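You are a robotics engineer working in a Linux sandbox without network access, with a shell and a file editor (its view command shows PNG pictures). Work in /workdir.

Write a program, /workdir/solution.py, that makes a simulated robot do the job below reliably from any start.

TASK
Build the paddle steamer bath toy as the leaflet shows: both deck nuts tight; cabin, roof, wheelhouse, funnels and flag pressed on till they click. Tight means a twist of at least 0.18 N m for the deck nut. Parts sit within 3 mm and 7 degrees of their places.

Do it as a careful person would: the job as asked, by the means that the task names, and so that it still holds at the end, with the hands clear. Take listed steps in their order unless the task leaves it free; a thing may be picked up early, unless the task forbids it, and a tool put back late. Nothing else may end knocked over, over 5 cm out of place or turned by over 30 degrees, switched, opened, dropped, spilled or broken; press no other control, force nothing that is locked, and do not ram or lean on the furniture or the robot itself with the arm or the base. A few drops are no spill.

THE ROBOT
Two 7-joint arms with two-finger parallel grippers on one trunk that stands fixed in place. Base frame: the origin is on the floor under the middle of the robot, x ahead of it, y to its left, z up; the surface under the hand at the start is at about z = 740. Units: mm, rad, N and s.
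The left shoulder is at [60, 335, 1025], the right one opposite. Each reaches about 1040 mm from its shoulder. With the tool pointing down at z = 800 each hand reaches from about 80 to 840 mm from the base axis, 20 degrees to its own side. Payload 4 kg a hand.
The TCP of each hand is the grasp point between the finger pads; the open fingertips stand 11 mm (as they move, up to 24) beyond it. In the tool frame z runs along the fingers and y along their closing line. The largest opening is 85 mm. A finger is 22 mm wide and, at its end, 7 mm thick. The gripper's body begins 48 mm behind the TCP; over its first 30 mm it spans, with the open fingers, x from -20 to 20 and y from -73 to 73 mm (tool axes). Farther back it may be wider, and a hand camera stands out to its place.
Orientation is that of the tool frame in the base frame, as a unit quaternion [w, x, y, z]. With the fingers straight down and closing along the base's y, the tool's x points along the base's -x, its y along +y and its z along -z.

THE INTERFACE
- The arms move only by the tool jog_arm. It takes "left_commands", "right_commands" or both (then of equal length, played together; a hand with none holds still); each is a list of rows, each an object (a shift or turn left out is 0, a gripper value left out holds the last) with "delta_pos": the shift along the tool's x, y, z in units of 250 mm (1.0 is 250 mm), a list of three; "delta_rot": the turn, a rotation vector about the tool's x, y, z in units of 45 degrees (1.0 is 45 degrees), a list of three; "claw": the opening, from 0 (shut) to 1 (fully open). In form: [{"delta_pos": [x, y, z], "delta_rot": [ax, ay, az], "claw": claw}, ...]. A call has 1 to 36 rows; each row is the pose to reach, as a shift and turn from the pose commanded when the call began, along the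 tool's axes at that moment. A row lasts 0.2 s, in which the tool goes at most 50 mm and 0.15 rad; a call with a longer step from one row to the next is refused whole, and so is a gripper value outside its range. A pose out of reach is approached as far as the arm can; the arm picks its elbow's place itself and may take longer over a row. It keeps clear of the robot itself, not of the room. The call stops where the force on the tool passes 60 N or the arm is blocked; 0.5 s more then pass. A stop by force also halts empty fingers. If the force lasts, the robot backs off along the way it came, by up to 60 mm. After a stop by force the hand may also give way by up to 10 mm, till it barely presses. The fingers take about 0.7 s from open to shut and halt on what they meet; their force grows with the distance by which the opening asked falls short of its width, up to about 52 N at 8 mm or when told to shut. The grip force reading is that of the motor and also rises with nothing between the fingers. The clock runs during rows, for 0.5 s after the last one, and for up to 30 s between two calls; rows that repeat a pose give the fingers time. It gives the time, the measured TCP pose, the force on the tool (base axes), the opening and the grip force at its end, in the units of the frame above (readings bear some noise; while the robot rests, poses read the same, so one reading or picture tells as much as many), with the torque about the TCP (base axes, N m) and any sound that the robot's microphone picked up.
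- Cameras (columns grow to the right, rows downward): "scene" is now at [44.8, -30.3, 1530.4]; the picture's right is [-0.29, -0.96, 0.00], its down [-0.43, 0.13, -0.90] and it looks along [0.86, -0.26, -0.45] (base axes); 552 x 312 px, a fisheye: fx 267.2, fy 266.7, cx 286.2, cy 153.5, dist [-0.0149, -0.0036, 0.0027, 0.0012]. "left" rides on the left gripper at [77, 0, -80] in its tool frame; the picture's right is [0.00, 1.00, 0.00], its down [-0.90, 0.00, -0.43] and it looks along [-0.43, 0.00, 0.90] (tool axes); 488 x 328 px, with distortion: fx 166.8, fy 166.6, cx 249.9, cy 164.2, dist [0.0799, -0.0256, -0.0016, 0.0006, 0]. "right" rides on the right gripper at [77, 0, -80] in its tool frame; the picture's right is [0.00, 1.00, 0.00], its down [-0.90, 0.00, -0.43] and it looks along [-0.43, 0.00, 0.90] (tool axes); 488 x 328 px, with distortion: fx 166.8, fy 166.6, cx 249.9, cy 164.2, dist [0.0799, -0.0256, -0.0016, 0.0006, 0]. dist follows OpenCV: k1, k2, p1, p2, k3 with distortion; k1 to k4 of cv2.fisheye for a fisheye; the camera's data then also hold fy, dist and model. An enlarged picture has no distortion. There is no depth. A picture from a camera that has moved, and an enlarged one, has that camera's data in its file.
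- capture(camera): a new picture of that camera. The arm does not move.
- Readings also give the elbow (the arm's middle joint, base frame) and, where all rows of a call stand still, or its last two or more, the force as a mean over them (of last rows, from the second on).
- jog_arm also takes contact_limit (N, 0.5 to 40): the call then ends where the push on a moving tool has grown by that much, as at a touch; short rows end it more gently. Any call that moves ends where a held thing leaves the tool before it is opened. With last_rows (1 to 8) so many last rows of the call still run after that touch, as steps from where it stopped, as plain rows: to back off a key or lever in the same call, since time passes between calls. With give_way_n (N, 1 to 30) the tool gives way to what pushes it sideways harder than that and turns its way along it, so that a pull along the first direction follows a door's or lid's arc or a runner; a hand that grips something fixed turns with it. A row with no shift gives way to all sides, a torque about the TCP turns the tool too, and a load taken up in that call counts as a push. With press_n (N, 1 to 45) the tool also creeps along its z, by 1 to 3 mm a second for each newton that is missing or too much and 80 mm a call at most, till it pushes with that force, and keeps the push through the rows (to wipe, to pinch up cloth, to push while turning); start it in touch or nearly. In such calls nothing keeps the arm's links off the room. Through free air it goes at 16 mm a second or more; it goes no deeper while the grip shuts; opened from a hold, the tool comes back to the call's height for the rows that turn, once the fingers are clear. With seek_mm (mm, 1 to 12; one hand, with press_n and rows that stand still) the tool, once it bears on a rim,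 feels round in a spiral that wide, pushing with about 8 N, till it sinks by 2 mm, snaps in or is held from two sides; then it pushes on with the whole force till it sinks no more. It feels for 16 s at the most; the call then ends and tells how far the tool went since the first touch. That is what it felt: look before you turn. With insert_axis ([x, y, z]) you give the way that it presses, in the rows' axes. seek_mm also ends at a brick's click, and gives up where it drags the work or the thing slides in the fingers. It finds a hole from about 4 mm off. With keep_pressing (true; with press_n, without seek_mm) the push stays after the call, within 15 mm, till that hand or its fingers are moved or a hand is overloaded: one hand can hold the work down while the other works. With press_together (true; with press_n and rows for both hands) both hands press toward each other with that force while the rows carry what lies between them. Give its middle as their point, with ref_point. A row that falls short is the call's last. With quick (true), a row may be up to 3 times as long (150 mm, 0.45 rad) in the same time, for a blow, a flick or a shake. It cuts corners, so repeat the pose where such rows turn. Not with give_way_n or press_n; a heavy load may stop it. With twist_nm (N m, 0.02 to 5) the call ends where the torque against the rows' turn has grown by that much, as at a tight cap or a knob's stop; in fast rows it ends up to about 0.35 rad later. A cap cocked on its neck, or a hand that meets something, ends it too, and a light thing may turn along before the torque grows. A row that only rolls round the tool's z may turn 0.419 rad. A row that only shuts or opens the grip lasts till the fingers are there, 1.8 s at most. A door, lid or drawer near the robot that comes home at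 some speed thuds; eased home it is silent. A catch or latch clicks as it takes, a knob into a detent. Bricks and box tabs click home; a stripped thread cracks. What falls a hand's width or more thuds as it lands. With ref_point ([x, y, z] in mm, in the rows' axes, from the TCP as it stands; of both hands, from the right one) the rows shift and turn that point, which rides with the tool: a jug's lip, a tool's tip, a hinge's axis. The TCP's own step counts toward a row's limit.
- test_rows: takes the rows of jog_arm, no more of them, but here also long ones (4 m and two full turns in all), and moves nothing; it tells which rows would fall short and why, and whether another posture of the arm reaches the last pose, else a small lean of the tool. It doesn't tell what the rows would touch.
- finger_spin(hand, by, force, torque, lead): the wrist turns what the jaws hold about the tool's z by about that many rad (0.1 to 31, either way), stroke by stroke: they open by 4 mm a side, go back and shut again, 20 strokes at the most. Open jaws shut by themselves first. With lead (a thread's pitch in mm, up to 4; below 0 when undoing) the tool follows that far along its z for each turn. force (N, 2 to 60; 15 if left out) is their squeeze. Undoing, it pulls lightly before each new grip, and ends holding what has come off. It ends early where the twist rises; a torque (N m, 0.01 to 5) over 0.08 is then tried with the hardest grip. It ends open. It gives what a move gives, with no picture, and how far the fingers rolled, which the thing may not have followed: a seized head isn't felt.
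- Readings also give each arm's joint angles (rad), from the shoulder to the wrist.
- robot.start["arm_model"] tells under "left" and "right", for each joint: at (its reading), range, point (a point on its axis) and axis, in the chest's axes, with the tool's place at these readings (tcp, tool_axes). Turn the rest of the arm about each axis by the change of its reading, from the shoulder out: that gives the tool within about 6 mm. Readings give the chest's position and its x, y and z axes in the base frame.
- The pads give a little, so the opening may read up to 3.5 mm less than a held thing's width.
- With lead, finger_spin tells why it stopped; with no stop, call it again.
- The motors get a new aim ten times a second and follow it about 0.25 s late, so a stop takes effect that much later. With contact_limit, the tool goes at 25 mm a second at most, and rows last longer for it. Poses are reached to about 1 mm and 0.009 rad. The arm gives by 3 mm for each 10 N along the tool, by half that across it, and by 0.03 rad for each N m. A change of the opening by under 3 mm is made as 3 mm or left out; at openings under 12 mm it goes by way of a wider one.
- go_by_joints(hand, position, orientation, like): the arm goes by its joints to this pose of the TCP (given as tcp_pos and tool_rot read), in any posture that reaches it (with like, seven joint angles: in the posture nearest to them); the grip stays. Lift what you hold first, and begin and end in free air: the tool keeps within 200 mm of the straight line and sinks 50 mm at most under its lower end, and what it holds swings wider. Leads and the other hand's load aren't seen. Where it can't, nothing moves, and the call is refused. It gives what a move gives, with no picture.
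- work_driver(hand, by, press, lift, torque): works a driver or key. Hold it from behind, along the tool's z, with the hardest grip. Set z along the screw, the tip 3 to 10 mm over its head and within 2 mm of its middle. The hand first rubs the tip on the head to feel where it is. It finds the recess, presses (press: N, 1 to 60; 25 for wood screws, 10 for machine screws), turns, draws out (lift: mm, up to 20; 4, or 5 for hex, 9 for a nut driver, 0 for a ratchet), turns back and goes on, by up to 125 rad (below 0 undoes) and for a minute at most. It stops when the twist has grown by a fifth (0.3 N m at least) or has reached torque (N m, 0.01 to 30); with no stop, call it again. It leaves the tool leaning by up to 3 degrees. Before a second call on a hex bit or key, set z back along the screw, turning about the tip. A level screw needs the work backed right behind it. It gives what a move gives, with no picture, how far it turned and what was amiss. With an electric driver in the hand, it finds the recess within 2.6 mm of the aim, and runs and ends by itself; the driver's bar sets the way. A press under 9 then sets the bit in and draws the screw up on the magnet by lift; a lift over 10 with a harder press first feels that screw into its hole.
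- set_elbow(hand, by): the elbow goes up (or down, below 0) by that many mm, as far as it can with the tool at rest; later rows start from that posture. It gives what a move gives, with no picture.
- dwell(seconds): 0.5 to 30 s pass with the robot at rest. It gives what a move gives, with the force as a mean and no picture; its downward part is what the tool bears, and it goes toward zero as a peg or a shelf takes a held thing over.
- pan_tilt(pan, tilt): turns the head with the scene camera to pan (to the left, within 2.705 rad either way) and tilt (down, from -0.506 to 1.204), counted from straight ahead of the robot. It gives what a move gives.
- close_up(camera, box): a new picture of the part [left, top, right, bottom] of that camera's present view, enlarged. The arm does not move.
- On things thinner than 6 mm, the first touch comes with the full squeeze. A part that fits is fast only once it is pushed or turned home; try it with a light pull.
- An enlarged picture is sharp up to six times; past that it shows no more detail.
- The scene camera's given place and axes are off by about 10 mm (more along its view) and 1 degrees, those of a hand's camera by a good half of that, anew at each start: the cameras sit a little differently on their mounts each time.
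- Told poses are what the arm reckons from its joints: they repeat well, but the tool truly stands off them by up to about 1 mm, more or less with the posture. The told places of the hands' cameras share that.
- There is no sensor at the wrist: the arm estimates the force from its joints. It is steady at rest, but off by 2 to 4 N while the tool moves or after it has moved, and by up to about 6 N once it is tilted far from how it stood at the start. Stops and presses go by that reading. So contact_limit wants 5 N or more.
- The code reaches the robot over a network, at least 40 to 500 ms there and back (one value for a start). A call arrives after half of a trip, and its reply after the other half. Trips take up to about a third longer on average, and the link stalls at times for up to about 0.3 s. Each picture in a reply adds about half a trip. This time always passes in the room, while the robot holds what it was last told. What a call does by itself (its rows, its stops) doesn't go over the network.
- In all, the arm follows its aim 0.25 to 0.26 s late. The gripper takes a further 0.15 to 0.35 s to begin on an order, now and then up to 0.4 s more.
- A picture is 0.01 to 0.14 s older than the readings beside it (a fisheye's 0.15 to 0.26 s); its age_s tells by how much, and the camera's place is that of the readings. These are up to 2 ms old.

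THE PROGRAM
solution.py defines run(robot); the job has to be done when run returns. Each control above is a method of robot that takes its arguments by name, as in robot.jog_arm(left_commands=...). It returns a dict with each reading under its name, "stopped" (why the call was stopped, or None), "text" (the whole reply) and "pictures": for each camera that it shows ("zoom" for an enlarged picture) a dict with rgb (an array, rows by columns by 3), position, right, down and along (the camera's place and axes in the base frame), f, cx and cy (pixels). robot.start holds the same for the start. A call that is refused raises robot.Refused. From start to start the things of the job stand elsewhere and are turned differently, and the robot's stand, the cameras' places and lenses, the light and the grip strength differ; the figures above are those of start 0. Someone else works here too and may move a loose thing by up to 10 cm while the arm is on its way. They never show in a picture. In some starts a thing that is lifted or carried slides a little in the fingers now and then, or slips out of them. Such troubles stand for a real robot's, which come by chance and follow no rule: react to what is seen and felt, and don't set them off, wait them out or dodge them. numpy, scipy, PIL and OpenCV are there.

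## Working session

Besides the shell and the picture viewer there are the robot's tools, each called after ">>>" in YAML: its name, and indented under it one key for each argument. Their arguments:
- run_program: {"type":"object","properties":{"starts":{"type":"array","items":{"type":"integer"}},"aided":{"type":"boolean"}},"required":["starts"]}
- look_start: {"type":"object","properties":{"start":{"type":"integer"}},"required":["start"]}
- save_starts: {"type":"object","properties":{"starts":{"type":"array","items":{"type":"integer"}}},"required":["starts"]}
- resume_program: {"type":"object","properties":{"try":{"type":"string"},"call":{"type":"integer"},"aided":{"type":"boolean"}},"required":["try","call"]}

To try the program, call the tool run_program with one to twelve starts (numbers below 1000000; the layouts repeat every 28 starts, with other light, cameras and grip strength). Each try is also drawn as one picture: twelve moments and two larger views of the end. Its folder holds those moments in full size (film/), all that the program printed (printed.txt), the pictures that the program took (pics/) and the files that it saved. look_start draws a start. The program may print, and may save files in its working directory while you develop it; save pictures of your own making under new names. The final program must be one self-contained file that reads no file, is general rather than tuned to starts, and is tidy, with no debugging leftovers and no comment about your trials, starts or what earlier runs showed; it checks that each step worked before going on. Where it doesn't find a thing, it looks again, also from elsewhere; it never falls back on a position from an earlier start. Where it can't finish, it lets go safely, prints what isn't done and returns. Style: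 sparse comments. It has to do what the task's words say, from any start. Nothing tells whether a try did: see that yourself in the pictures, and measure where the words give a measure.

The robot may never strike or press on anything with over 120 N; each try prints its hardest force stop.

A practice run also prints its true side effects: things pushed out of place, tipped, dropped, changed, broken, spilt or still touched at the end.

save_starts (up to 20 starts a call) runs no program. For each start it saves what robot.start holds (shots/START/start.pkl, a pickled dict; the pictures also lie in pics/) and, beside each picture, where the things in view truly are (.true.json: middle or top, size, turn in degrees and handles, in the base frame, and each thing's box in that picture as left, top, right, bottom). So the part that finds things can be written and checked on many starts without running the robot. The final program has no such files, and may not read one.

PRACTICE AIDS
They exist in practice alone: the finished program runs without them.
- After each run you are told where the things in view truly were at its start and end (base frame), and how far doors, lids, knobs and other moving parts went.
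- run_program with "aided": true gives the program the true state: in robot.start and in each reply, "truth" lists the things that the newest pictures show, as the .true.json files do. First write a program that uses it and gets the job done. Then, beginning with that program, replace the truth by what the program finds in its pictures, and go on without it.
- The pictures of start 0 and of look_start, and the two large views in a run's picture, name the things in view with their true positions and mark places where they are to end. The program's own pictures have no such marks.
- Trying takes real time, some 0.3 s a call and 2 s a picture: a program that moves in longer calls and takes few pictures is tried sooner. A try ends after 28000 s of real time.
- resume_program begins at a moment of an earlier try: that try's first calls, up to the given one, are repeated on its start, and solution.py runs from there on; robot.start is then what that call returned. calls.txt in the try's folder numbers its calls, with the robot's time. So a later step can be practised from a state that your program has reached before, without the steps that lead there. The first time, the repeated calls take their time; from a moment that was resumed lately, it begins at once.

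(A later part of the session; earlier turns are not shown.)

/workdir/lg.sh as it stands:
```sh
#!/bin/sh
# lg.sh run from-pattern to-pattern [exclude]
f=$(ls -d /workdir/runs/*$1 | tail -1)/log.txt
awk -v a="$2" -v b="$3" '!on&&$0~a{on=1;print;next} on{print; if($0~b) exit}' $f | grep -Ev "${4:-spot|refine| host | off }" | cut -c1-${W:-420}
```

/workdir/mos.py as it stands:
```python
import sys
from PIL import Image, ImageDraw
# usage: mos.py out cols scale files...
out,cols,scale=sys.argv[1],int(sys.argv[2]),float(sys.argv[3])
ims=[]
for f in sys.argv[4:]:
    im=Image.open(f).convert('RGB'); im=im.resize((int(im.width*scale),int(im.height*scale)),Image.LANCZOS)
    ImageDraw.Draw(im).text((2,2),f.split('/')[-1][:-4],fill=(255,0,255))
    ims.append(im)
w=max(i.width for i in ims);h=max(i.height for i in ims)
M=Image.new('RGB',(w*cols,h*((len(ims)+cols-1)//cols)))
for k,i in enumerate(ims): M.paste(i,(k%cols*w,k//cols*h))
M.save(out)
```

>>> run_program:
  starts: [84,85,86,87,88,89,97,99,100,101,106,111]

```text
start 84: the program ran to its end; ended at 2607 s after 1074 calls; force stops 0; side effects: none; picture: runs/022_start84/film.png
truly, at the start (base frame, mm): steamer hull middle [652.0, -35.0, 770.0], turned -9.0 degrees; ballast block middle [588.0, 243.0, 757.0], turned -79.0 degrees; paddle wheel axle middle [714.0, 277.0, 773.0], turned -80.0 degrees; steamer deck middle [699.0, 376.0, 754.0], turned 1.0 degrees; steamer mast middle [716.0, -401.0, 793.0], turned -90.0 degrees; lookout basket middle [568.0, -347.0, 751.0], turned -90.0 degrees; steamer rudder middle [669.0, -397.0, 749.0], turned -59.0 degrees; deck nut middle [588.0, -175.0, 748.0], turned 135.0 degrees; deck nut middle [568.0, -289.0, 752.0], turned -90.0 degrees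; steamer cabin middle [945.0, -292.0, 758.0], turned 25.0 degrees; cabin roof middle [731.0, -298.0, 754.0], turned -22.0 degrees; steamer wheelhouse middle [789.0, -382.0, 757.0], turned -76.0 degrees; steamer funnel middle [727.0, -213.0, 755.0], turned -87.0 degrees; steamer funnel middle [699.0, -157.0, 751.0], turned 75.0 degrees; mast flag middle [633.0, -305.0, 748.0], turned 173.0 degrees; green toy tray middle [676.0, -313.0, 760.0], turned -90.0 degrees
truly, at the end (base frame, mm): steamer hull middle [618.0, 30.0, 770.0], turned -121.0 degrees; ballast block middle [634.0, 56.0, 758.0], turned -121.0 degrees; paddle wheel axle middle [607.0, 11.0, 773.0], turned -121.0 degrees; steamer deck middle [623.0, 37.0, 792.0], turned -121.0 degrees; steamer mast middle [717.0, -401.0, 793.0], turned -90.0 degrees; lookout basket middle [568.0, -347.0, 751.0], turned -90.0 degrees; steamer rudder middle [669.0, -397.0, 749.0], turned -59.0 degrees; deck nut middle [660.0, 98.0, 795.0], turned 78.0 degrees; deck nut middle [569.0, -51.0, 795.0], turned -20.0 degrees; steamer cabin middle [615.0, 24.0, 805.0], turned 59.0 degrees; cabin roof middle [615.0, 24.0, 828.0], turned -121.0 degrees; steamer wheelhouse middle [633.0, 52.0, 841.0], turned 59.0 degrees; steamer funnel middle [614.0, 22.0, 850.0], turned 165.0 degrees; steamer funnel middle [699.0, -157.0, 751.0], turned 75.0 degrees; mast flag middle [634.0, -304.0, 748.0], turned 173.0 degrees
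Trying again: the funnel doesn't settle in its place
Trying again: the funnel doesn't settle in its place
Trying again: the funnel doesn't settle in its place
Trying again: the funnel doesn't settle in its place
Trying again: the funnel doesn't settle in its place
Trying again: the funnel doesn't settle in its place
Stopped: the funnel doesn't settle in its place. Not done: funnel, funnel, mast, lookout basket, flag, rudder.

start 85: the program ran to its end; ended at 2970 s after 1090 calls; force stops 0; side effects: none; picture: runs/022_start85/film.png
truly, at the start (base frame, mm): steamer hull middle [713.0, 73.0, 770.0], turned 123.0 degrees; ballast block middle [578.0, 348.0, 757.0], turned -93.0 degrees; paddle wheel axle middle [726.0, 339.0, 773.0], turned -93.0 degrees; steamer deck middle [685.0, 453.0, 754.0], turned -3.0 degrees; steamer mast middle [725.0, -348.0, 793.0], turned -90.0 degrees; lookout basket middle [577.0, -294.0, 751.0], turned -90.0 degrees; steamer rudder middle [598.0, -346.0, 771.0], turned 0.0 degrees; deck nut middle [571.0, -159.0, 752.0], turned 6.0 degrees; deck nut middle [577.0, -236.0, 752.0], turned -90.0 degrees; steamer cabin middle [788.0, -208.0, 762.0], turned -90.0 degrees; cabin roof middle [705.0, -208.0, 754.0], turned -90.0 degrees; steamer wheelhouse middle [891.0, -191.0, 753.0], turned -22.0 degrees; steamer funnel middle [720.0, -290.0, 755.0], turned -14.0 degrees; steamer funnel middle [706.0, -128.0, 751.0], turned 90.0 degrees; mast flag middle [630.0, -255.0, 748.0], turned 171.0 degrees; green toy tray middle [685.0, -260.0, 760.0], turned -90.0 degrees
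truly, at the end (base frame, mm): steamer hull middle [602.0, 79.0, 770.0], turned -87.0 degrees; ballast block middle [600.0, 110.0, 758.0], turned -87.0 degrees; paddle wheel axle middle [602.0, 57.0, 773.0], turned -87.0 degrees; steamer deck middle [602.0, 87.0, 792.0], turned -87.0 degrees; steamer mast middle [728.0, -348.0, 793.0], turned -90.0 degrees; lookout basket middle [579.0, -293.0, 751.0], turned -90.0 degrees; steamer rudder middle [601.0, -345.0, 771.0], turned 0.0 degrees; deck nut middle [597.0, 159.0, 795.0], turned 176.0 degrees; deck nut middle [607.0, -14.0, 795.0], turned 148.0 degrees; steamer cabin middle [603.0, 72.0, 805.0], turned -87.0 degrees; cabin roof middle [603.0, 72.0, 828.0], turned -87.0 degrees; steamer wheelhouse middle [601.0, 105.0, 841.0], turned 94.0 degrees; steamer funnel middle [603.0, 70.0, 850.0], turned -177.0 degrees; steamer funnel middle [706.0, -128.0, 751.0], turned 90.0 degrees; mast flag middle [633.0, -254.0, 748.0], turned 171.0 degrees
Trying again: the funnel doesn't settle in its place
Trying again: the funnel doesn't settle in its place
Trying again: the funnel doesn't settle in its place
Trying again: the funnel doesn't settle in its place
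Trying again: the funnel doesn't settle in its place
Trying again: the funnel doesn't settle in its place
Stopped: the funnel doesn't settle in its place. Not done: funnel, funnel, mast, lookout basket, flag, rudder.

start 86: the simulator could not run this start; take another

start 87: the program ran to its end; ended at 2151 s after 876 calls; force stops 0; side effects: none; picture: runs/022_start87/film.png
truly, at the start (base frame, mm): steamer hull middle [698.0, 144.0, 770.0], turned -55.0 degrees; ballast block middle [577.0, 367.0, 757.0], turned -90.0 degrees; paddle wheel axle middle [713.0, 395.0, 773.0], turned -89.0 degrees; steamer deck middle [665.0, 506.0, 754.0], turned 1.0 degrees; steamer mast middle [725.0, -298.0, 793.0], turned -90.0 degrees; lookout basket middle [630.0, -52.0, 747.0], turned 115.0 degrees; steamer rudder middle [560.0, -294.0, 751.0], turned 58.0 degrees; deck nut middle [577.0, -128.0, 752.0], turned -90.0 degrees; deck nut middle [582.0, -207.0, 752.0], turned 93.0 degrees; steamer cabin middle [775.0, -220.0, 762.0], turned 84.0 degrees; cabin roof middle [705.0, -158.0, 754.0], turned -90.0 degrees; steamer wheelhouse middle [979.0, -176.0, 753.0], turned 46.0 degrees; steamer funnel middle [722.0, -58.0, 751.0], turned 108.0 degrees; steamer funnel middle [631.0, -253.0, 755.0], turned -146.0 degrees; mast flag middle [678.0, -251.0, 748.0], turned -19.0 degrees; grey toy tray middle [667.0, 454.0, 745.0], turned -89.0 degrees
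truly, at the end (base frame, mm): steamer hull middle [589.0, 118.0, 770.0], turned -107.0 degrees; ballast block middle [598.0, 148.0, 758.0], turned -107.0 degrees; paddle wheel axle middle [583.0, 97.0, 773.0], turned -107.0 degrees; steamer deck middle [591.0, 125.0, 792.0], turned -107.0 degrees; steamer mast middle [725.0, -298.0, 793.0], turned -90.0 degrees; lookout basket middle [630.0, -52.0, 747.0], turned 115.0 degrees; steamer rudder middle [560.0, -294.0, 751.0], turned 58.0 degrees; deck nut middle [561.0, 28.0, 795.0], turned 160.0 degrees; deck nut middle [612.0, 195.0, 795.0], turned 8.0 degrees; steamer cabin middle [587.0, 111.0, 805.0], turned 73.0 degrees; cabin roof middle [705.0, -158.0, 754.0], turned -90.0 degrees; steamer wheelhouse middle [979.0, -176.0, 753.0], turned 46.0 degrees; steamer funnel middle [722.0, -58.0, 751.0], turned 108.0 degrees; steamer funnel middle [631.0, -253.0, 755.0], turned -146.0 degrees; mast flag middle [678.0, -251.0, 748.0], turned -19.0 degrees
Trying again: the cabin doesn't settle in its place
Trying again: the cabin doesn't settle in its place
Trying again: the cabin doesn't settle in its place
Trying again: the cabin doesn't settle in its place
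Trying again: the cabin doesn't settle in its place
Trying again: the cabin doesn't settle in its place
Stopped: the cabin doesn't settle in its place. Not done: cabin, cabin roof, wheelhouse, funnel, funnel, mast, lookout basket, flag, rudder.

start 88: the program did not end by itself; ended at 82 s after 33 calls; force stops 0; side effects: none; picture: runs/022_start88/film.png
truly, at the start (base frame, mm): steamer hull middle [683.0, -6.0, 770.0], turned 39.0 degrees; ballast block middle [610.0, 209.0, 757.0], turned 174.0 degrees; paddle wheel axle middle [733.0, 235.0, 773.0], turned -93.0 degrees; steamer deck middle [693.0, 349.0, 754.0], turned -3.0 degrees; steamer mast middle [725.0, -448.0, 793.0], turned -90.0 degrees; lookout basket middle [694.0, -448.0, 751.0], turned -93.0 degrees; steamer rudder middle [575.0, -407.0, 750.0], turned 40.0 degrees; deck nut middle [584.0, -193.0, 748.0], turned 115.0 degrees; deck nut middle [566.0, -304.0, 752.0], turned -171.0 degrees; steamer cabin middle [788.0, -308.0, 762.0], turned -90.0 degrees; cabin roof middle [705.0, -308.0, 754.0], turned -90.0 degrees; steamer wheelhouse middle [874.0, -327.0, 753.0], turned -33.0 degrees; steamer funnel middle [635.0, -278.0, 766.0], turned -90.0 degrees; steamer funnel middle [719.0, -399.0, 755.0], turned -172.0 degrees; mast flag middle [676.0, -395.0, 748.0], turned -153.0 degrees; green toy tray middle [685.0, -360.0, 760.0], turned -90.0 degrees
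truly, at the end (base frame, mm): steamer hull middle [683.0, -6.0, 770.0], turned 39.0 degrees; ballast block middle [610.0, 209.0, 757.0], turned 174.0 degrees; paddle wheel axle middle [733.0, 235.0, 773.0], turned -93.0 degrees; steamer deck middle [693.0, 349.0, 754.0], turned -3.0 degrees; steamer mast middle [725.0, -448.0, 793.0], turned -90.0 degrees; lookout basket middle [694.0, -448.0, 751.0], turned -93.0 degrees; steamer rudder middle [575.0, -407.0, 750.0], turned 40.0 degrees; deck nut middle [584.0, -193.0, 748.0], turned 115.0 degrees; deck nut middle [566.0, -304.0, 752.0], turned -171.0 degrees; steamer cabin middle [788.0, -308.0, 762.0], turned -90.0 degrees; cabin roof middle [705.0, -308.0, 754.0], turned -90.0 degrees; steamer wheelhouse middle [874.0, -327.0, 753.0], turned -33.0 degrees; steamer funnel middle [635.0, -278.0, 766.0], turned -90.0 degrees; steamer funnel middle [719.0, -399.0, 755.0], turned -172.0 degrees; mast flag middle [676.0, -395.0, 748.0], turned -153.0 degrees

start 89: the program ran to its end; ended at 2650 s after 1029 calls; force stops 0; side effects: none; picture: runs/022_start89/film.png
truly, at the start (base frame, mm): steamer hull middle [680.0, 125.0, 770.0], turned 33.0 degrees; ballast block middle [600.0, 372.0, 757.0], turned -86.0 degrees; paddle wheel axle middle [748.0, 380.0, 773.0], turned -86.0 degrees; steamer deck middle [694.0, 489.0, 754.0], turned 4.0 degrees; steamer mast middle [725.0, -298.0, 793.0], turned -90.0 degrees; lookout basket middle [577.0, -244.0, 751.0], turned -90.0 degrees; steamer rudder middle [679.0, -286.0, 749.0], turned -132.0 degrees; deck nut middle [595.0, -43.0, 748.0], turned -94.0 degrees; deck nut middle [776.0, -298.0, 752.0], turned 82.0 degrees; steamer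 cabin middle [788.0, -158.0, 762.0], turned -90.0 degrees; cabin roof middle [705.0, -158.0, 754.0], turned -90.0 degrees; steamer wheelhouse middle [866.0, -223.0, 753.0], turned -7.0 degrees; steamer funnel middle [619.0, -254.0, 755.0], turned -103.0 degrees; steamer funnel middle [735.0, -240.0, 755.0], turned -62.0 degrees; mast flag middle [687.0, -85.0, 750.0], turned -98.0 degrees; green toy tray middle [685.0, -210.0, 760.0], turned -90.0 degrees
truly, at the end (base frame, mm): steamer hull middle [615.0, 156.0, 770.0], turned -121.0 degrees; ballast block middle [631.0, 183.0, 758.0], turned 59.0 degrees; paddle wheel axle middle [603.0, 137.0, 773.0], turned -121.0 degrees; steamer deck middle [619.0, 162.0, 792.0], turned -121.0 degrees; steamer mast middle [916.0, -153.0, 793.0], turned -75.0 degrees; lookout basket middle [761.0, -180.0, 751.0], turned -60.0 degrees; steamer rudder middle [867.0, -169.0, 749.0], turned -103.0 degrees; deck nut middle [566.0, 76.0, 795.0], turned -38.0 degrees; deck nut middle [656.0, 225.0, 795.0], turned 135.0 degrees; steamer cabin middle [611.0, 149.0, 805.0], turned 59.0 degrees; cabin roof middle [611.0, 149.0, 828.0], turned -121.0 degrees; steamer wheelhouse middle [628.0, 178.0, 841.0], turned 59.0 degrees; steamer funnel middle [610.0, 148.0, 850.0], turned 172.0 degrees; steamer funnel middle [895.0, -100.0, 755.0], turned -33.0 degrees; mast flag middle [696.0, -23.0, 747.0], turned -76.0 degrees
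Trying again: the right arm fell short
Trying again: the right arm was stopped: stopped in row 5 (right hand): the held thing left the tool; the commanded pose is now the measured one
Trying again: the right arm was stopped: stopped in row 6 (right hand): the arm was blocked (hand on something outside); the commanded pose is now the measured one
Trying again: the funnel doesn't settle in its place
Trying again: the funnel doesn't settle in its place
Trying again: the funnel doesn't settle in its place
Trying again: the funnel doesn't settle in its place
Trying again: the funnel doesn't settle in its place
Stopped: the funnel doesn't settle in its place. Not done: funnel, funnel, mast, lookout basket, flag, rudder.

start 97: the simulator could not run this start; take another

start 99: the simulator could not run this start; take another

start 100: the program ran to its end; ended at 2652 s after 1114 calls; force stops 0; side effects: none; picture: runs/022_start100/film.png
truly, at the start (base frame, mm): steamer hull middle [688.0, -1.0, 770.0], turned 153.0 degrees; ballast block middle [601.0, 269.0, 757.0], turned -81.0 degrees; paddle wheel axle middle [743.0, 238.0, 771.0], turned 152.0 degrees; steamer deck middle [684.0, 394.0, 754.0], turned 9.0 degrees; steamer mast middle [725.0, -398.0, 793.0], turned -90.0 degrees; lookout basket middle [567.0, -177.0, 747.0], turned -162.0 degrees; steamer rudder middle [643.0, -387.0, 749.0], turned -142.0 degrees; deck nut middle [603.0, -346.0, 752.0], turned 177.0 degrees; deck nut middle [601.0, -289.0, 752.0], turned 159.0 degrees; steamer cabin middle [788.0, -258.0, 762.0], turned -90.0 degrees; cabin roof middle [705.0, -258.0, 754.0], turned -90.0 degrees; steamer wheelhouse middle [877.0, -384.0, 753.0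], turned -180.0 degrees; steamer funnel middle [635.0, -228.0, 766.0], turned -90.0 degrees; steamer funnel middle [697.0, -361.0, 755.0], turned 43.0 degrees; mast flag middle [669.0, -163.0, 744.0], turned -48.0 degrees; grey toy tray middle [693.0, 343.0, 745.0], turned -81.0 degrees
truly, at the end (base frame, mm): steamer hull middle [611.0, 46.0, 770.0], turned -104.0 degrees; ballast block middle [618.0, 76.0, 758.0], turned -104.0 degrees; paddle wheel axle middle [605.0, 24.0, 773.0], turned 76.0 degrees; steamer deck middle [613.0, 53.0, 792.0], turned -104.0 degrees; steamer mast middle [726.0, -398.0, 793.0], turned -90.0 degrees; lookout basket middle [567.0, -177.0, 747.0], turned -162.0 degrees; steamer rudder middle [644.0, -387.0, 749.0], turned -142.0 degrees; deck nut middle [630.0, 124.0, 795.0], turned 62.0 degrees; deck nut middle [587.0, -45.0, 795.0], turned 74.0 degrees; steamer cabin middle [609.0, 38.0, 805.0], turned -104.0 degrees; cabin roof middle [609.0, 38.0, 828.0], turned -104.0 degrees; steamer wheelhouse middle [617.0, 70.0, 841.0], turned -104.0 degrees; steamer funnel middle [609.0, 37.0, 850.0], turned -165.0 degrees; steamer funnel middle [698.0, -361.0, 755.0], turned 43.0 degrees; mast flag middle [669.0, -163.0, 744.0], turned -48.0 degrees
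Trying again: the funnel doesn't settle in its place
Trying again: the funnel doesn't settle in its place
Trying again: the funnel doesn't settle in its place
Trying again: the funnel doesn't settle in its place
Trying again: the funnel doesn't settle in its place
Trying again: the funnel doesn't settle in its place
Stopped: the funnel doesn't settle in its place. Not done: funnel, funnel, mast, lookout basket, flag, rudder.

start 101: the simulator could not run this start; take another

start 106: the simulator could not run this start; take another

start 111: the program ran to its end; ended at 2356 s after 1050 calls; force stops 0; side effects: none; picture: runs/022_start111/film.png
truly, at the start (base frame, mm): steamer hull middle [675.0, -78.0, 770.0], turned -4.0 degrees; ballast block middle [571.0, 105.0, 753.0], turned 23.0 degrees; paddle wheel axle middle [698.0, 140.0, 771.0], turned -17.0 degrees; steamer deck middle [673.0, 337.0, 754.0], turned -6.0 degrees; steamer mast middle [725.0, -448.0, 793.0], turned -90.0 degrees; lookout basket middle [660.0, -444.0, 751.0], turned -93.0 degrees; steamer rudder middle [598.0, -446.0, 771.0], turned 0.0 degrees; deck nut middle [577.0, -278.0, 752.0], turned -90.0 degrees; deck nut middle [609.0, -207.0, 748.0], turned -157.0 degrees; steamer cabin middle [882.0, -391.0, 758.0], turned -58.0 degrees; cabin roof middle [705.0, -308.0, 754.0], turned -90.0 degrees; steamer wheelhouse middle [774.0, -384.0, 757.0], turned -99.0 degrees; steamer funnel middle [671.0, -205.0, 751.0], turned -36.0 degrees; steamer funnel middle [636.0, -303.0, 755.0], turned -63.0 degrees; mast flag middle [643.0, -264.0, 748.0], turned -156.0 degrees; grey toy tray middle [669.0, 285.0, 745.0], turned -96.0 degrees
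truly, at the end (base frame, mm): steamer hull middle [600.0, -47.0, 770.0], turned -107.0 degrees; ballast block middle [609.0, -17.0, 758.0], turned 74.0 degrees; paddle wheel axle middle [594.0, -68.0, 773.0], turned -106.0 degrees; steamer deck middle [603.0, -40.0, 792.0], turned -107.0 degrees; steamer mast middle [728.0, -448.0, 793.0], turned -90.0 degrees; lookout basket middle [663.0, -444.0, 751.0], turned -93.0 degrees; steamer rudder middle [601.0, -446.0, 771.0], turned 0.0 degrees; deck nut middle [573.0, -137.0, 795.0], turned 12.0 degrees; deck nut middle [623.0, 29.0, 795.0], turned 15.0 degrees; steamer cabin middle [598.0, -54.0, 805.0], turned 73.0 degrees; cabin roof middle [598.0, -54.0, 828.0], turned -107.0 degrees; steamer wheelhouse middle [608.0, -23.0, 841.0], turned -107.0 degrees; steamer funnel middle [598.0, -56.0, 850.0], turned 173.0 degrees; steamer funnel middle [639.0, -303.0, 755.0], turned -63.0 degrees; mast flag middle [646.0, -264.0, 748.0], turned -155.0 degrees
Trying again: the funnel doesn't settle in its place
Trying again: the funnel doesn't settle in its place
Trying again: the funnel doesn't settle in its place
Trying again: the funnel doesn't settle in its place
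Trying again: the funnel doesn't settle in its place
Trying again: the funnel doesn't settle in its place
Stopped: the funnel doesn't settle in its place. Not done: funnel, funnel, mast, lookout basket, flag, rudder.
```

```bash
cd /workdir; ls runs/022_start88 runs | tail -22 | tr '\n' ' '; tail -3 runs/022_start88/printed.txt runs/022_start88/log.txt | cut -c1-200; free -g | head -2; for s in 84 85 100 111 87 89; do echo $s; grep -E "RESULT (funnel|cabin [0-9])" runs/022_start$s/log.txt | head -4 | cut -c1-80; done
```

```text
021_start64 022_start100 022_start101 022_start106 022_start111 022_start84 022_start85 022_start86 022_start87 022_start88 022_start89 022_start97 022_start99  runs/022_start88: calls.txt film film.png log.txt pics printed.txt solution.py                total        used        free      shared  buff/cache   available
Mem:               3           0           3           0           0           3
84
#222 RESULT cabin 0.90 1.00 <-0.1 -0.2 2.0 r 0.2 0.3 0.1>
#228 RESULT cabin 0.72 1.00 <0.1 -0.6 1.0 r -1.5 0.3 -0.1>
#316 RESULT funnel 0.68 1.00 <-0.7 0.1 3.6 r -0.0 0.0 -0.0>
#321 RESULT funnel 0.80 1.00 <0.4 -1.2 2.5 r 0.4 0.3 0.0>
85
#234 RESULT cabin 0.81 0.78 <-0.2 -0.2 2.9 r 0.6 0.1 -0.1>
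#239 RESULT cabin 0.66 1.00 <-0.4 0.4 0.9 r 0.4 0.3 0.1>
#334 RESULT funnel 0.64 1.00 <-0.9 0.3 4.3 r -0.1 -0.2 0.0>
#339 RESULT funnel 0.81 1.00 <0.2 -1.2 3.0 r 0.5 0.1 0.0>
100
#269 RESULT cabin 0.92 1.00 <-0.1 -0.2 2.4 r 0.3 -0.9 0.0>
#277 RESULT cabin 0.62 1.00 <-0.4 -0.0 1.7 r -1.2 -1.3 0.3>
#357 RESULT funnel 0.78 0.98 <-0.8 1.0 3.9 r -0.4 -0.5 0.0>
#362 RESULT funnel 0.76 1.00 <-1.0 0.8 3.2 r -0.4 -0.6 0.0>
111
#246 RESULT cabin 0.89 1.00 <0.5 -0.1 1.9 r -0.2 -0.4 -0.1>
#251 RESULT cabin 0.66 1.00 <-0.0 -0.1 1.5 r -0.9 0.1 -0.1>
#333 RESULT funnel 0.60 1.00 <-0.3 0.2 3.9 r -0.0 -0.1 0.0>
#338 RESULT funnel 0.83 1.00 <0.9 0.9 2.7 r -0.4 0.5 -0.0>
87
#232 RESULT cabin 0.87 1.00 <0.1 0.0 2.5 r 0.2 0.2 0.1>
#237 RESULT cabin 0.63 1.00 <0.2 -0.1 2.3 r 1.0 0.3 0.2>
#242 RESULT cabin 0.61 1.00 <0.1 0.0 2.6 r 1.2 0.1 0.1>
#247 RESULT cabin 0.61 1.00 <0.1 0.0 2.7 r 1.3 -0.1 0.1>
89
#272 RESULT cabin 0.98 1.00 <-0.2 -0.2 2.2 r 0.1 -0.3 -0.0>
#277 RESULT cabin 0.79 1.00 <-0.2 -0.1 1.5 r 1.0 -0.4 -0.1>
#429 RESULT funnel 0.41 1.00 <-0.0 -0.2 4.1 r -0.0 -0.1 0.0>
#434 RESULT funnel 0.78 1.00 <0.4 -0.9 2.5 r 0.4 0.1 0.0>tail: option used in invalid context -- 3
```

```bash
cd /workdir && cat runs/022_start88/printed.txt | tail -3; python3 st.py 022 2>&1 | sed 's/\(pr \)\{3,\}.*//' | cut -c1-300; W=210 sh lg.sh 022_start89 "ACTION bring funnel" "blocked.*measured one$" "refine|host| boat " | head -40
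```

```text
84 L0 | bloc H#61(0.70 4mm 1d) | axle | deck | nut sc | nut sc | cabi pr *32 | roof H#243(0.88 4mm 0d) pr *32 | whee pr *32 | funn pr *32 
85 L1 ..| cabi pr *45 | roof H#252(0.74 4mm 0d) *20 | whee pr *20 | funn pr *20 
86 L2 
87 L3 ..| cabi pr *20 
88 L4 
89 L5 | bloc H#72(0.67 5mm 0d) | axle | deck H#121(0.90 5mm 1d) | nut sc | nut [right arm fell short] | nut sc | cabi stage [right arm was stopped: stopped in row 5 (right hand): held t] | cabi pr *32 | roof H#302(0.74 3mm 0d) pr *32 | whee *20 | funn [right arm was stopped: stopped in row 6 (right 
97 L13 [views of hull don't agree]
99 L15 
100 L16 | bloc | axle | deck H#121(0.79 5mm 0d) | nut sc | nut sc | cabi stage pr *45 | roof H#288(0.86 2mm 0d) pr *32 | whee pr *32 | funn pr *32 
101 L17 
106 L22 
111 L27 ..| cabi pr *32 | roof H#264(0.70 2mm 1d) pr *45 | whee * | funn pr *20 
#357 ACTION bring funnel 1473.3
#357 plan funnel right True 4.33 24 33.0 38 [723.5 -244.9 772.8 -0.00 -0.00 -0.00 -152.8] [604.7 131.6 860.5 1.57 -0.04 0.00 88.6]
  c465 jog r 712.6 -203.1 884.0 F -1 1 1 o 84.8 0 
  c466 jog r 725.9 -244.9 829.0 F 0 -2 8 o 86.0 3 
#361 spot funnel 0.80 1.00 <778.2 -220.0 756.3 h 7.0 90.1 -150.1>
#363 plan funnel right True 3.18 24 38 38 [747.0 -238.0 772.7 0.09 -0.15 0.00 -150.1] [604.7 131.9 863.4 1.40 -0.03 0.00 88.6]
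  c469 jog r 748.6 -241.0 828.6 F -4 -2 14 o 86.5 4 
#366 spot funnel 0.82 1.00 <795.3 -210.3 756.4 h 30.7 90.2 -146.3>
#368 plan funnel right True 3.11 24 38 38 [765.2 -230.3 772.8 0.10 -0.15 0.00 -146.3] [604.7 131.9 863.4 1.40 -0.03 0.00 88.6]
  c472 jog r 765.2 -231.6 827.9 F -7 -4 20 o 85.7 0 
#370 spot funnel 0.84 1.00 <809.6 -195.8 756.5 h -3.8 90.3 -144.3>
#372 plan funnel right True 3.10 24 38 38 [780.3 -216.8 772.9 0.10 -0.14 0.00 -144.4] [604.7 131.9 863.4 1.40 -0.03 0.00 88.6]
  c475 jog r 782.3 -216.6 827.5 F -7 -8 25 o 85.1 0 
#374 spot funnel 0.82 1.00 <825.4 -178.1 756.3 h 16.9 90.3 -142.6>
#376 plan funnel right True 3.18 24 38 38 [794.5 -201.8 772.1 0.21 -0.28 0.00 -142.5] [604.8 132.6 866.2 1.22 -0.03 0.00 88.6]
  c478 jog r 795.6 -203.5 826.4 F -7 -7 28 o 84.8 0 
#379 spot funnel 0.79 1.00 <837.4 -161.3 755.5 h -9.3 90.7 -141.0>
#381 plan funnel right True 5.63 24 29.0 38 [806.0 -186.7 772.2 0.22 -0.27 0.00 -140.9] [604.8 132.6 866.2 1.22 -0.03 0.00 88.6]
  c481 jog r 807.1 -186.3 826.4 F -7 -7 28 o 84.8 0 
#384 spot funnel 0.82 1.00 <846.8 -143.6 756.2 h -22.7 90.6 -139.3>
#386 plan funnel right True 4.81 23 37 37 [826.3 -161.2 773.0 0.23 -0.27 0.00 -139.4] [604.7 129.3 856.4 1.22 -0.03 0.00 88.6]
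  c484 jog r 828.5 -160.4 826.7 F -2 -0 2 o 85.7 0 stops so far: 1 | stopped in row 6 (right hand): the arm was blocked (hand on something outside); the commanded pose is now the measured one
```

View /workdir/runs/022_start89/film.png

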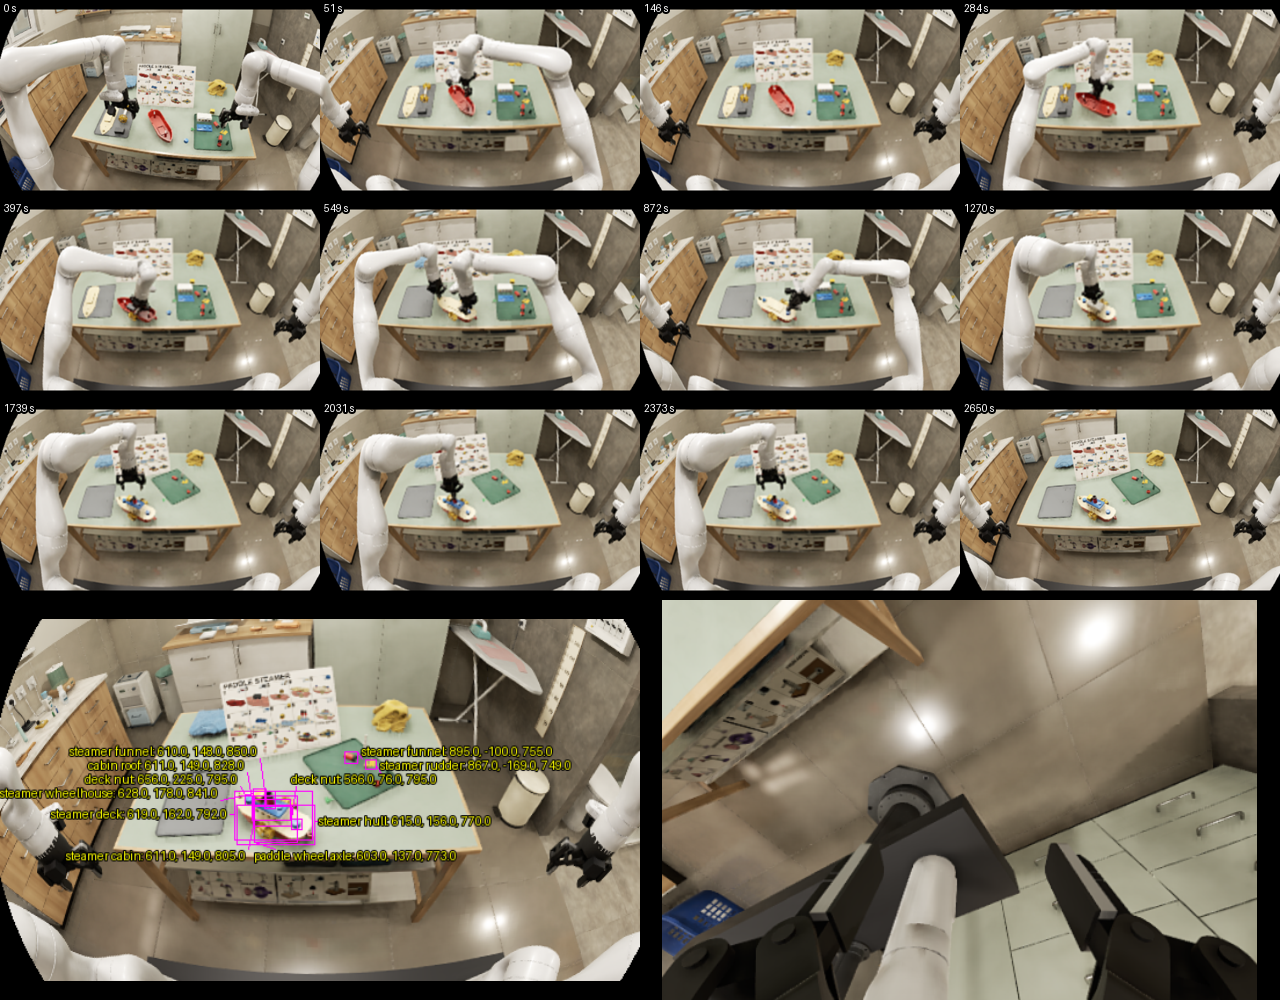

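```bash
cd /workdir && grep -B5 -A3 "fell short$" runs/022_start89/log.txt | cut -c1-330; echo; grep -B5 -A16 -m1 "left the tool" runs/022_start89/log.txt | cut -c1-150; echo; grep -B8 -m1 "agree" runs/022_start97/log.txt | grep -v jog | cut -c1-200; grep -h "mount" runs/022_*/log.txt | grep -o "rms [0-9.]*" | tr '\n' ' '
```

```text
#171 plan deck nut right True 5.75 27 41 41 [774.7 -308.5 772.5 0.51 -0.00 0.00 91.8] [642.0 215.3 814.6 0.36 -0.38 0.00 43.4]
  c212 jog l 249.3 520.1 998.5 F 0 -2 -0 o 85.1 0 
  c214 jog r 766.7 -305.0 882.1 F -0 -1 0 o 85.1 0 
  c215 jog r 770.8 -309.8 842.0 F -8 -3 26 o 84.8 0 
  c216 jog r 772.2 -309.9 839.4 F -16 -4 45 o 84.0 0 
!! Trying again: the right arm fell short
  c217 jog r 782.7 -308.3 832.5 F -2 -1 1 o 85.1 0 
  c218 jog r 782.7 -307.8 832.0 F -3 -2 2 o 85.1 0 
  c219 jog r 781.4 -307.1 864.3 F -2 -2 -0 o 85.1 0 right hand out of reach, approached as far as the arm can: row 4 (row 4: joint 4 at its end (1 is at the shoulder); short by 13.0 mm and 0.0 rad)

  c297 jog r contact=7 799.8 -147.8 774.8 F -0 -2 2 o 68.3 0 
#239 refine cabin 0.74 <801.9 -147.8 744.7 h 92.2 0.1 155.6> 0.77 <802.0 -147.9 744.7 h 92.2 0.3 -170.2>
  c299 jog r 799.8 -147.7 775.3 F -0 -2 2 o 54.0 44 
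#239 off <-0.0 -0.6 -0.6 r 0.0 0.3 -0.1>
  c300 jog r 800.1 -147.6 825.2 F 1 -1 0 o 54.0 44 
  c302 jog r 789.1 -149.6 893.3 F 0 -2 -1 o 0.0 14 stopped in row 5 (right hand): the held thing left the tool; the commanded pose is now the measured
!! Trying again: the right arm was stopped: stopped in row 5 (right hand): the held thing left the tool; the commanded pose is now the measured one
  c303 jog r 789.4 -149.4 893.1 F -0 -1 1 o 0.0 36 
  c304 jog r 789.4 -149.4 893.2 F 0 -1 1 o 5.9 0 
  c305 jog r 787.5 -149.6 925.4 F -1 0 0 o 5.9 0 right hand out of reach, approached as far as the arm can: row 4 (row 4: joint 4 at its end (1 is at 
  c306 jog r 787.4 -149.8 925.3 F -1 0 0 o 85.1 0 
#239 ACTION bring cabin 1155.7
  c308 jog r 250.4 -521.2 1000.5 F 1 -2 -0 o 85.1 0 
  c313 jog r 706.9 -167.2 886.4 F -2 -0 1 o 85.1 0 
#242 spot cabin 0.84 1.00 <797.3 -145.4 777.5 h -63.7 179.4 158.7>
#243 spot cabin 0.54 1.00 <797.9 -145.2 744.4 h 116.2 1.9 27.4>
#243 plan cabin left True 3.16 52 61.0 66 [781.4 -109.6 771.4 -0.64 -0.28 -0.00 -63.1] [584.6 117.0 813.0 0.60 -0.36 0.00 58.9]
  c317 jog r 250.8 -521.1 999.7 F -1 0 2 o 85.1 0 
  c319 jog l 781.6 -109.2 820.9 F 0 -3 -1 o 85.1 0 
#251 spot cabin 0.95 1.00 <797.4 -144.8 744.5 h 116.5 0.4 -166.9>
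#253 refine cabin 0.96 <797.3 -144.8 744.5 h -63.5 0.0 177.9> 0.95 <797.4 -144.7 744.8 h -63.5 0.4 -148.3>
#253 plan cabin left True 2.43 52 66.0 66 [779.8 -109.7 771.5 -0.63 -0.31 -0.00 -63.6] [584.6 117.0 813.0 0.60 -0.36 0.00 58.9]

#3 spot hull 0.68 1.00 <767.5 -120.3 741.3 h 121.4 3.0 159.6>
#6 spot hull 0.45 1.00 <752.5 -102.1 740.6 h 122.9 4.8 131.2>
#11 spot hull 0.56 1.00 <740.0 -102.0 736.4 h 124.0 9.3 34.5>
#15 spot hull 0.50 1.00 <745.1 -101.4 736.0 h 123.8 7.9 35.0>
#16 mount right <-3.0 2.6 -11.3 r -0.1 0.2 1.5> <747.0 -100.2 739.9 h 122.3 0.0 0.0> rms 4.11 [1.05 0.99 0.97]
!! Trying again: the views of the hull don't agree
rms 0.18 rms 0.27 rms 0.35 rms 0.30 rms 0.25 rms 0.16 rms 0.20 rms 0.17 rms 0.16 rms 0.18 rms 0.17 rms 0.17 rms 0.25 rms 0.17 rms 0.16 rms 0.36 rms 0.20 rms 0.15 rms 4.11 rms 0.32 rms 0.17 
```

```bash
cd /workdir && grep -E "spot hull|mount" runs/022_start97/log.txt | tail -n +6 | cut -c1-150; ls runs/022_start97; python3 mos.py pics/m.png 3 0.9 $(ls runs/022_start97/pics/*zoom.png | sed -n 4,6p)
```

```text
#19 spot hull 0.72 1.00 <766.8 -120.1 741.3 h 121.5 2.9 162.6>
log.txt
pics
printed.txt
solution.py
```

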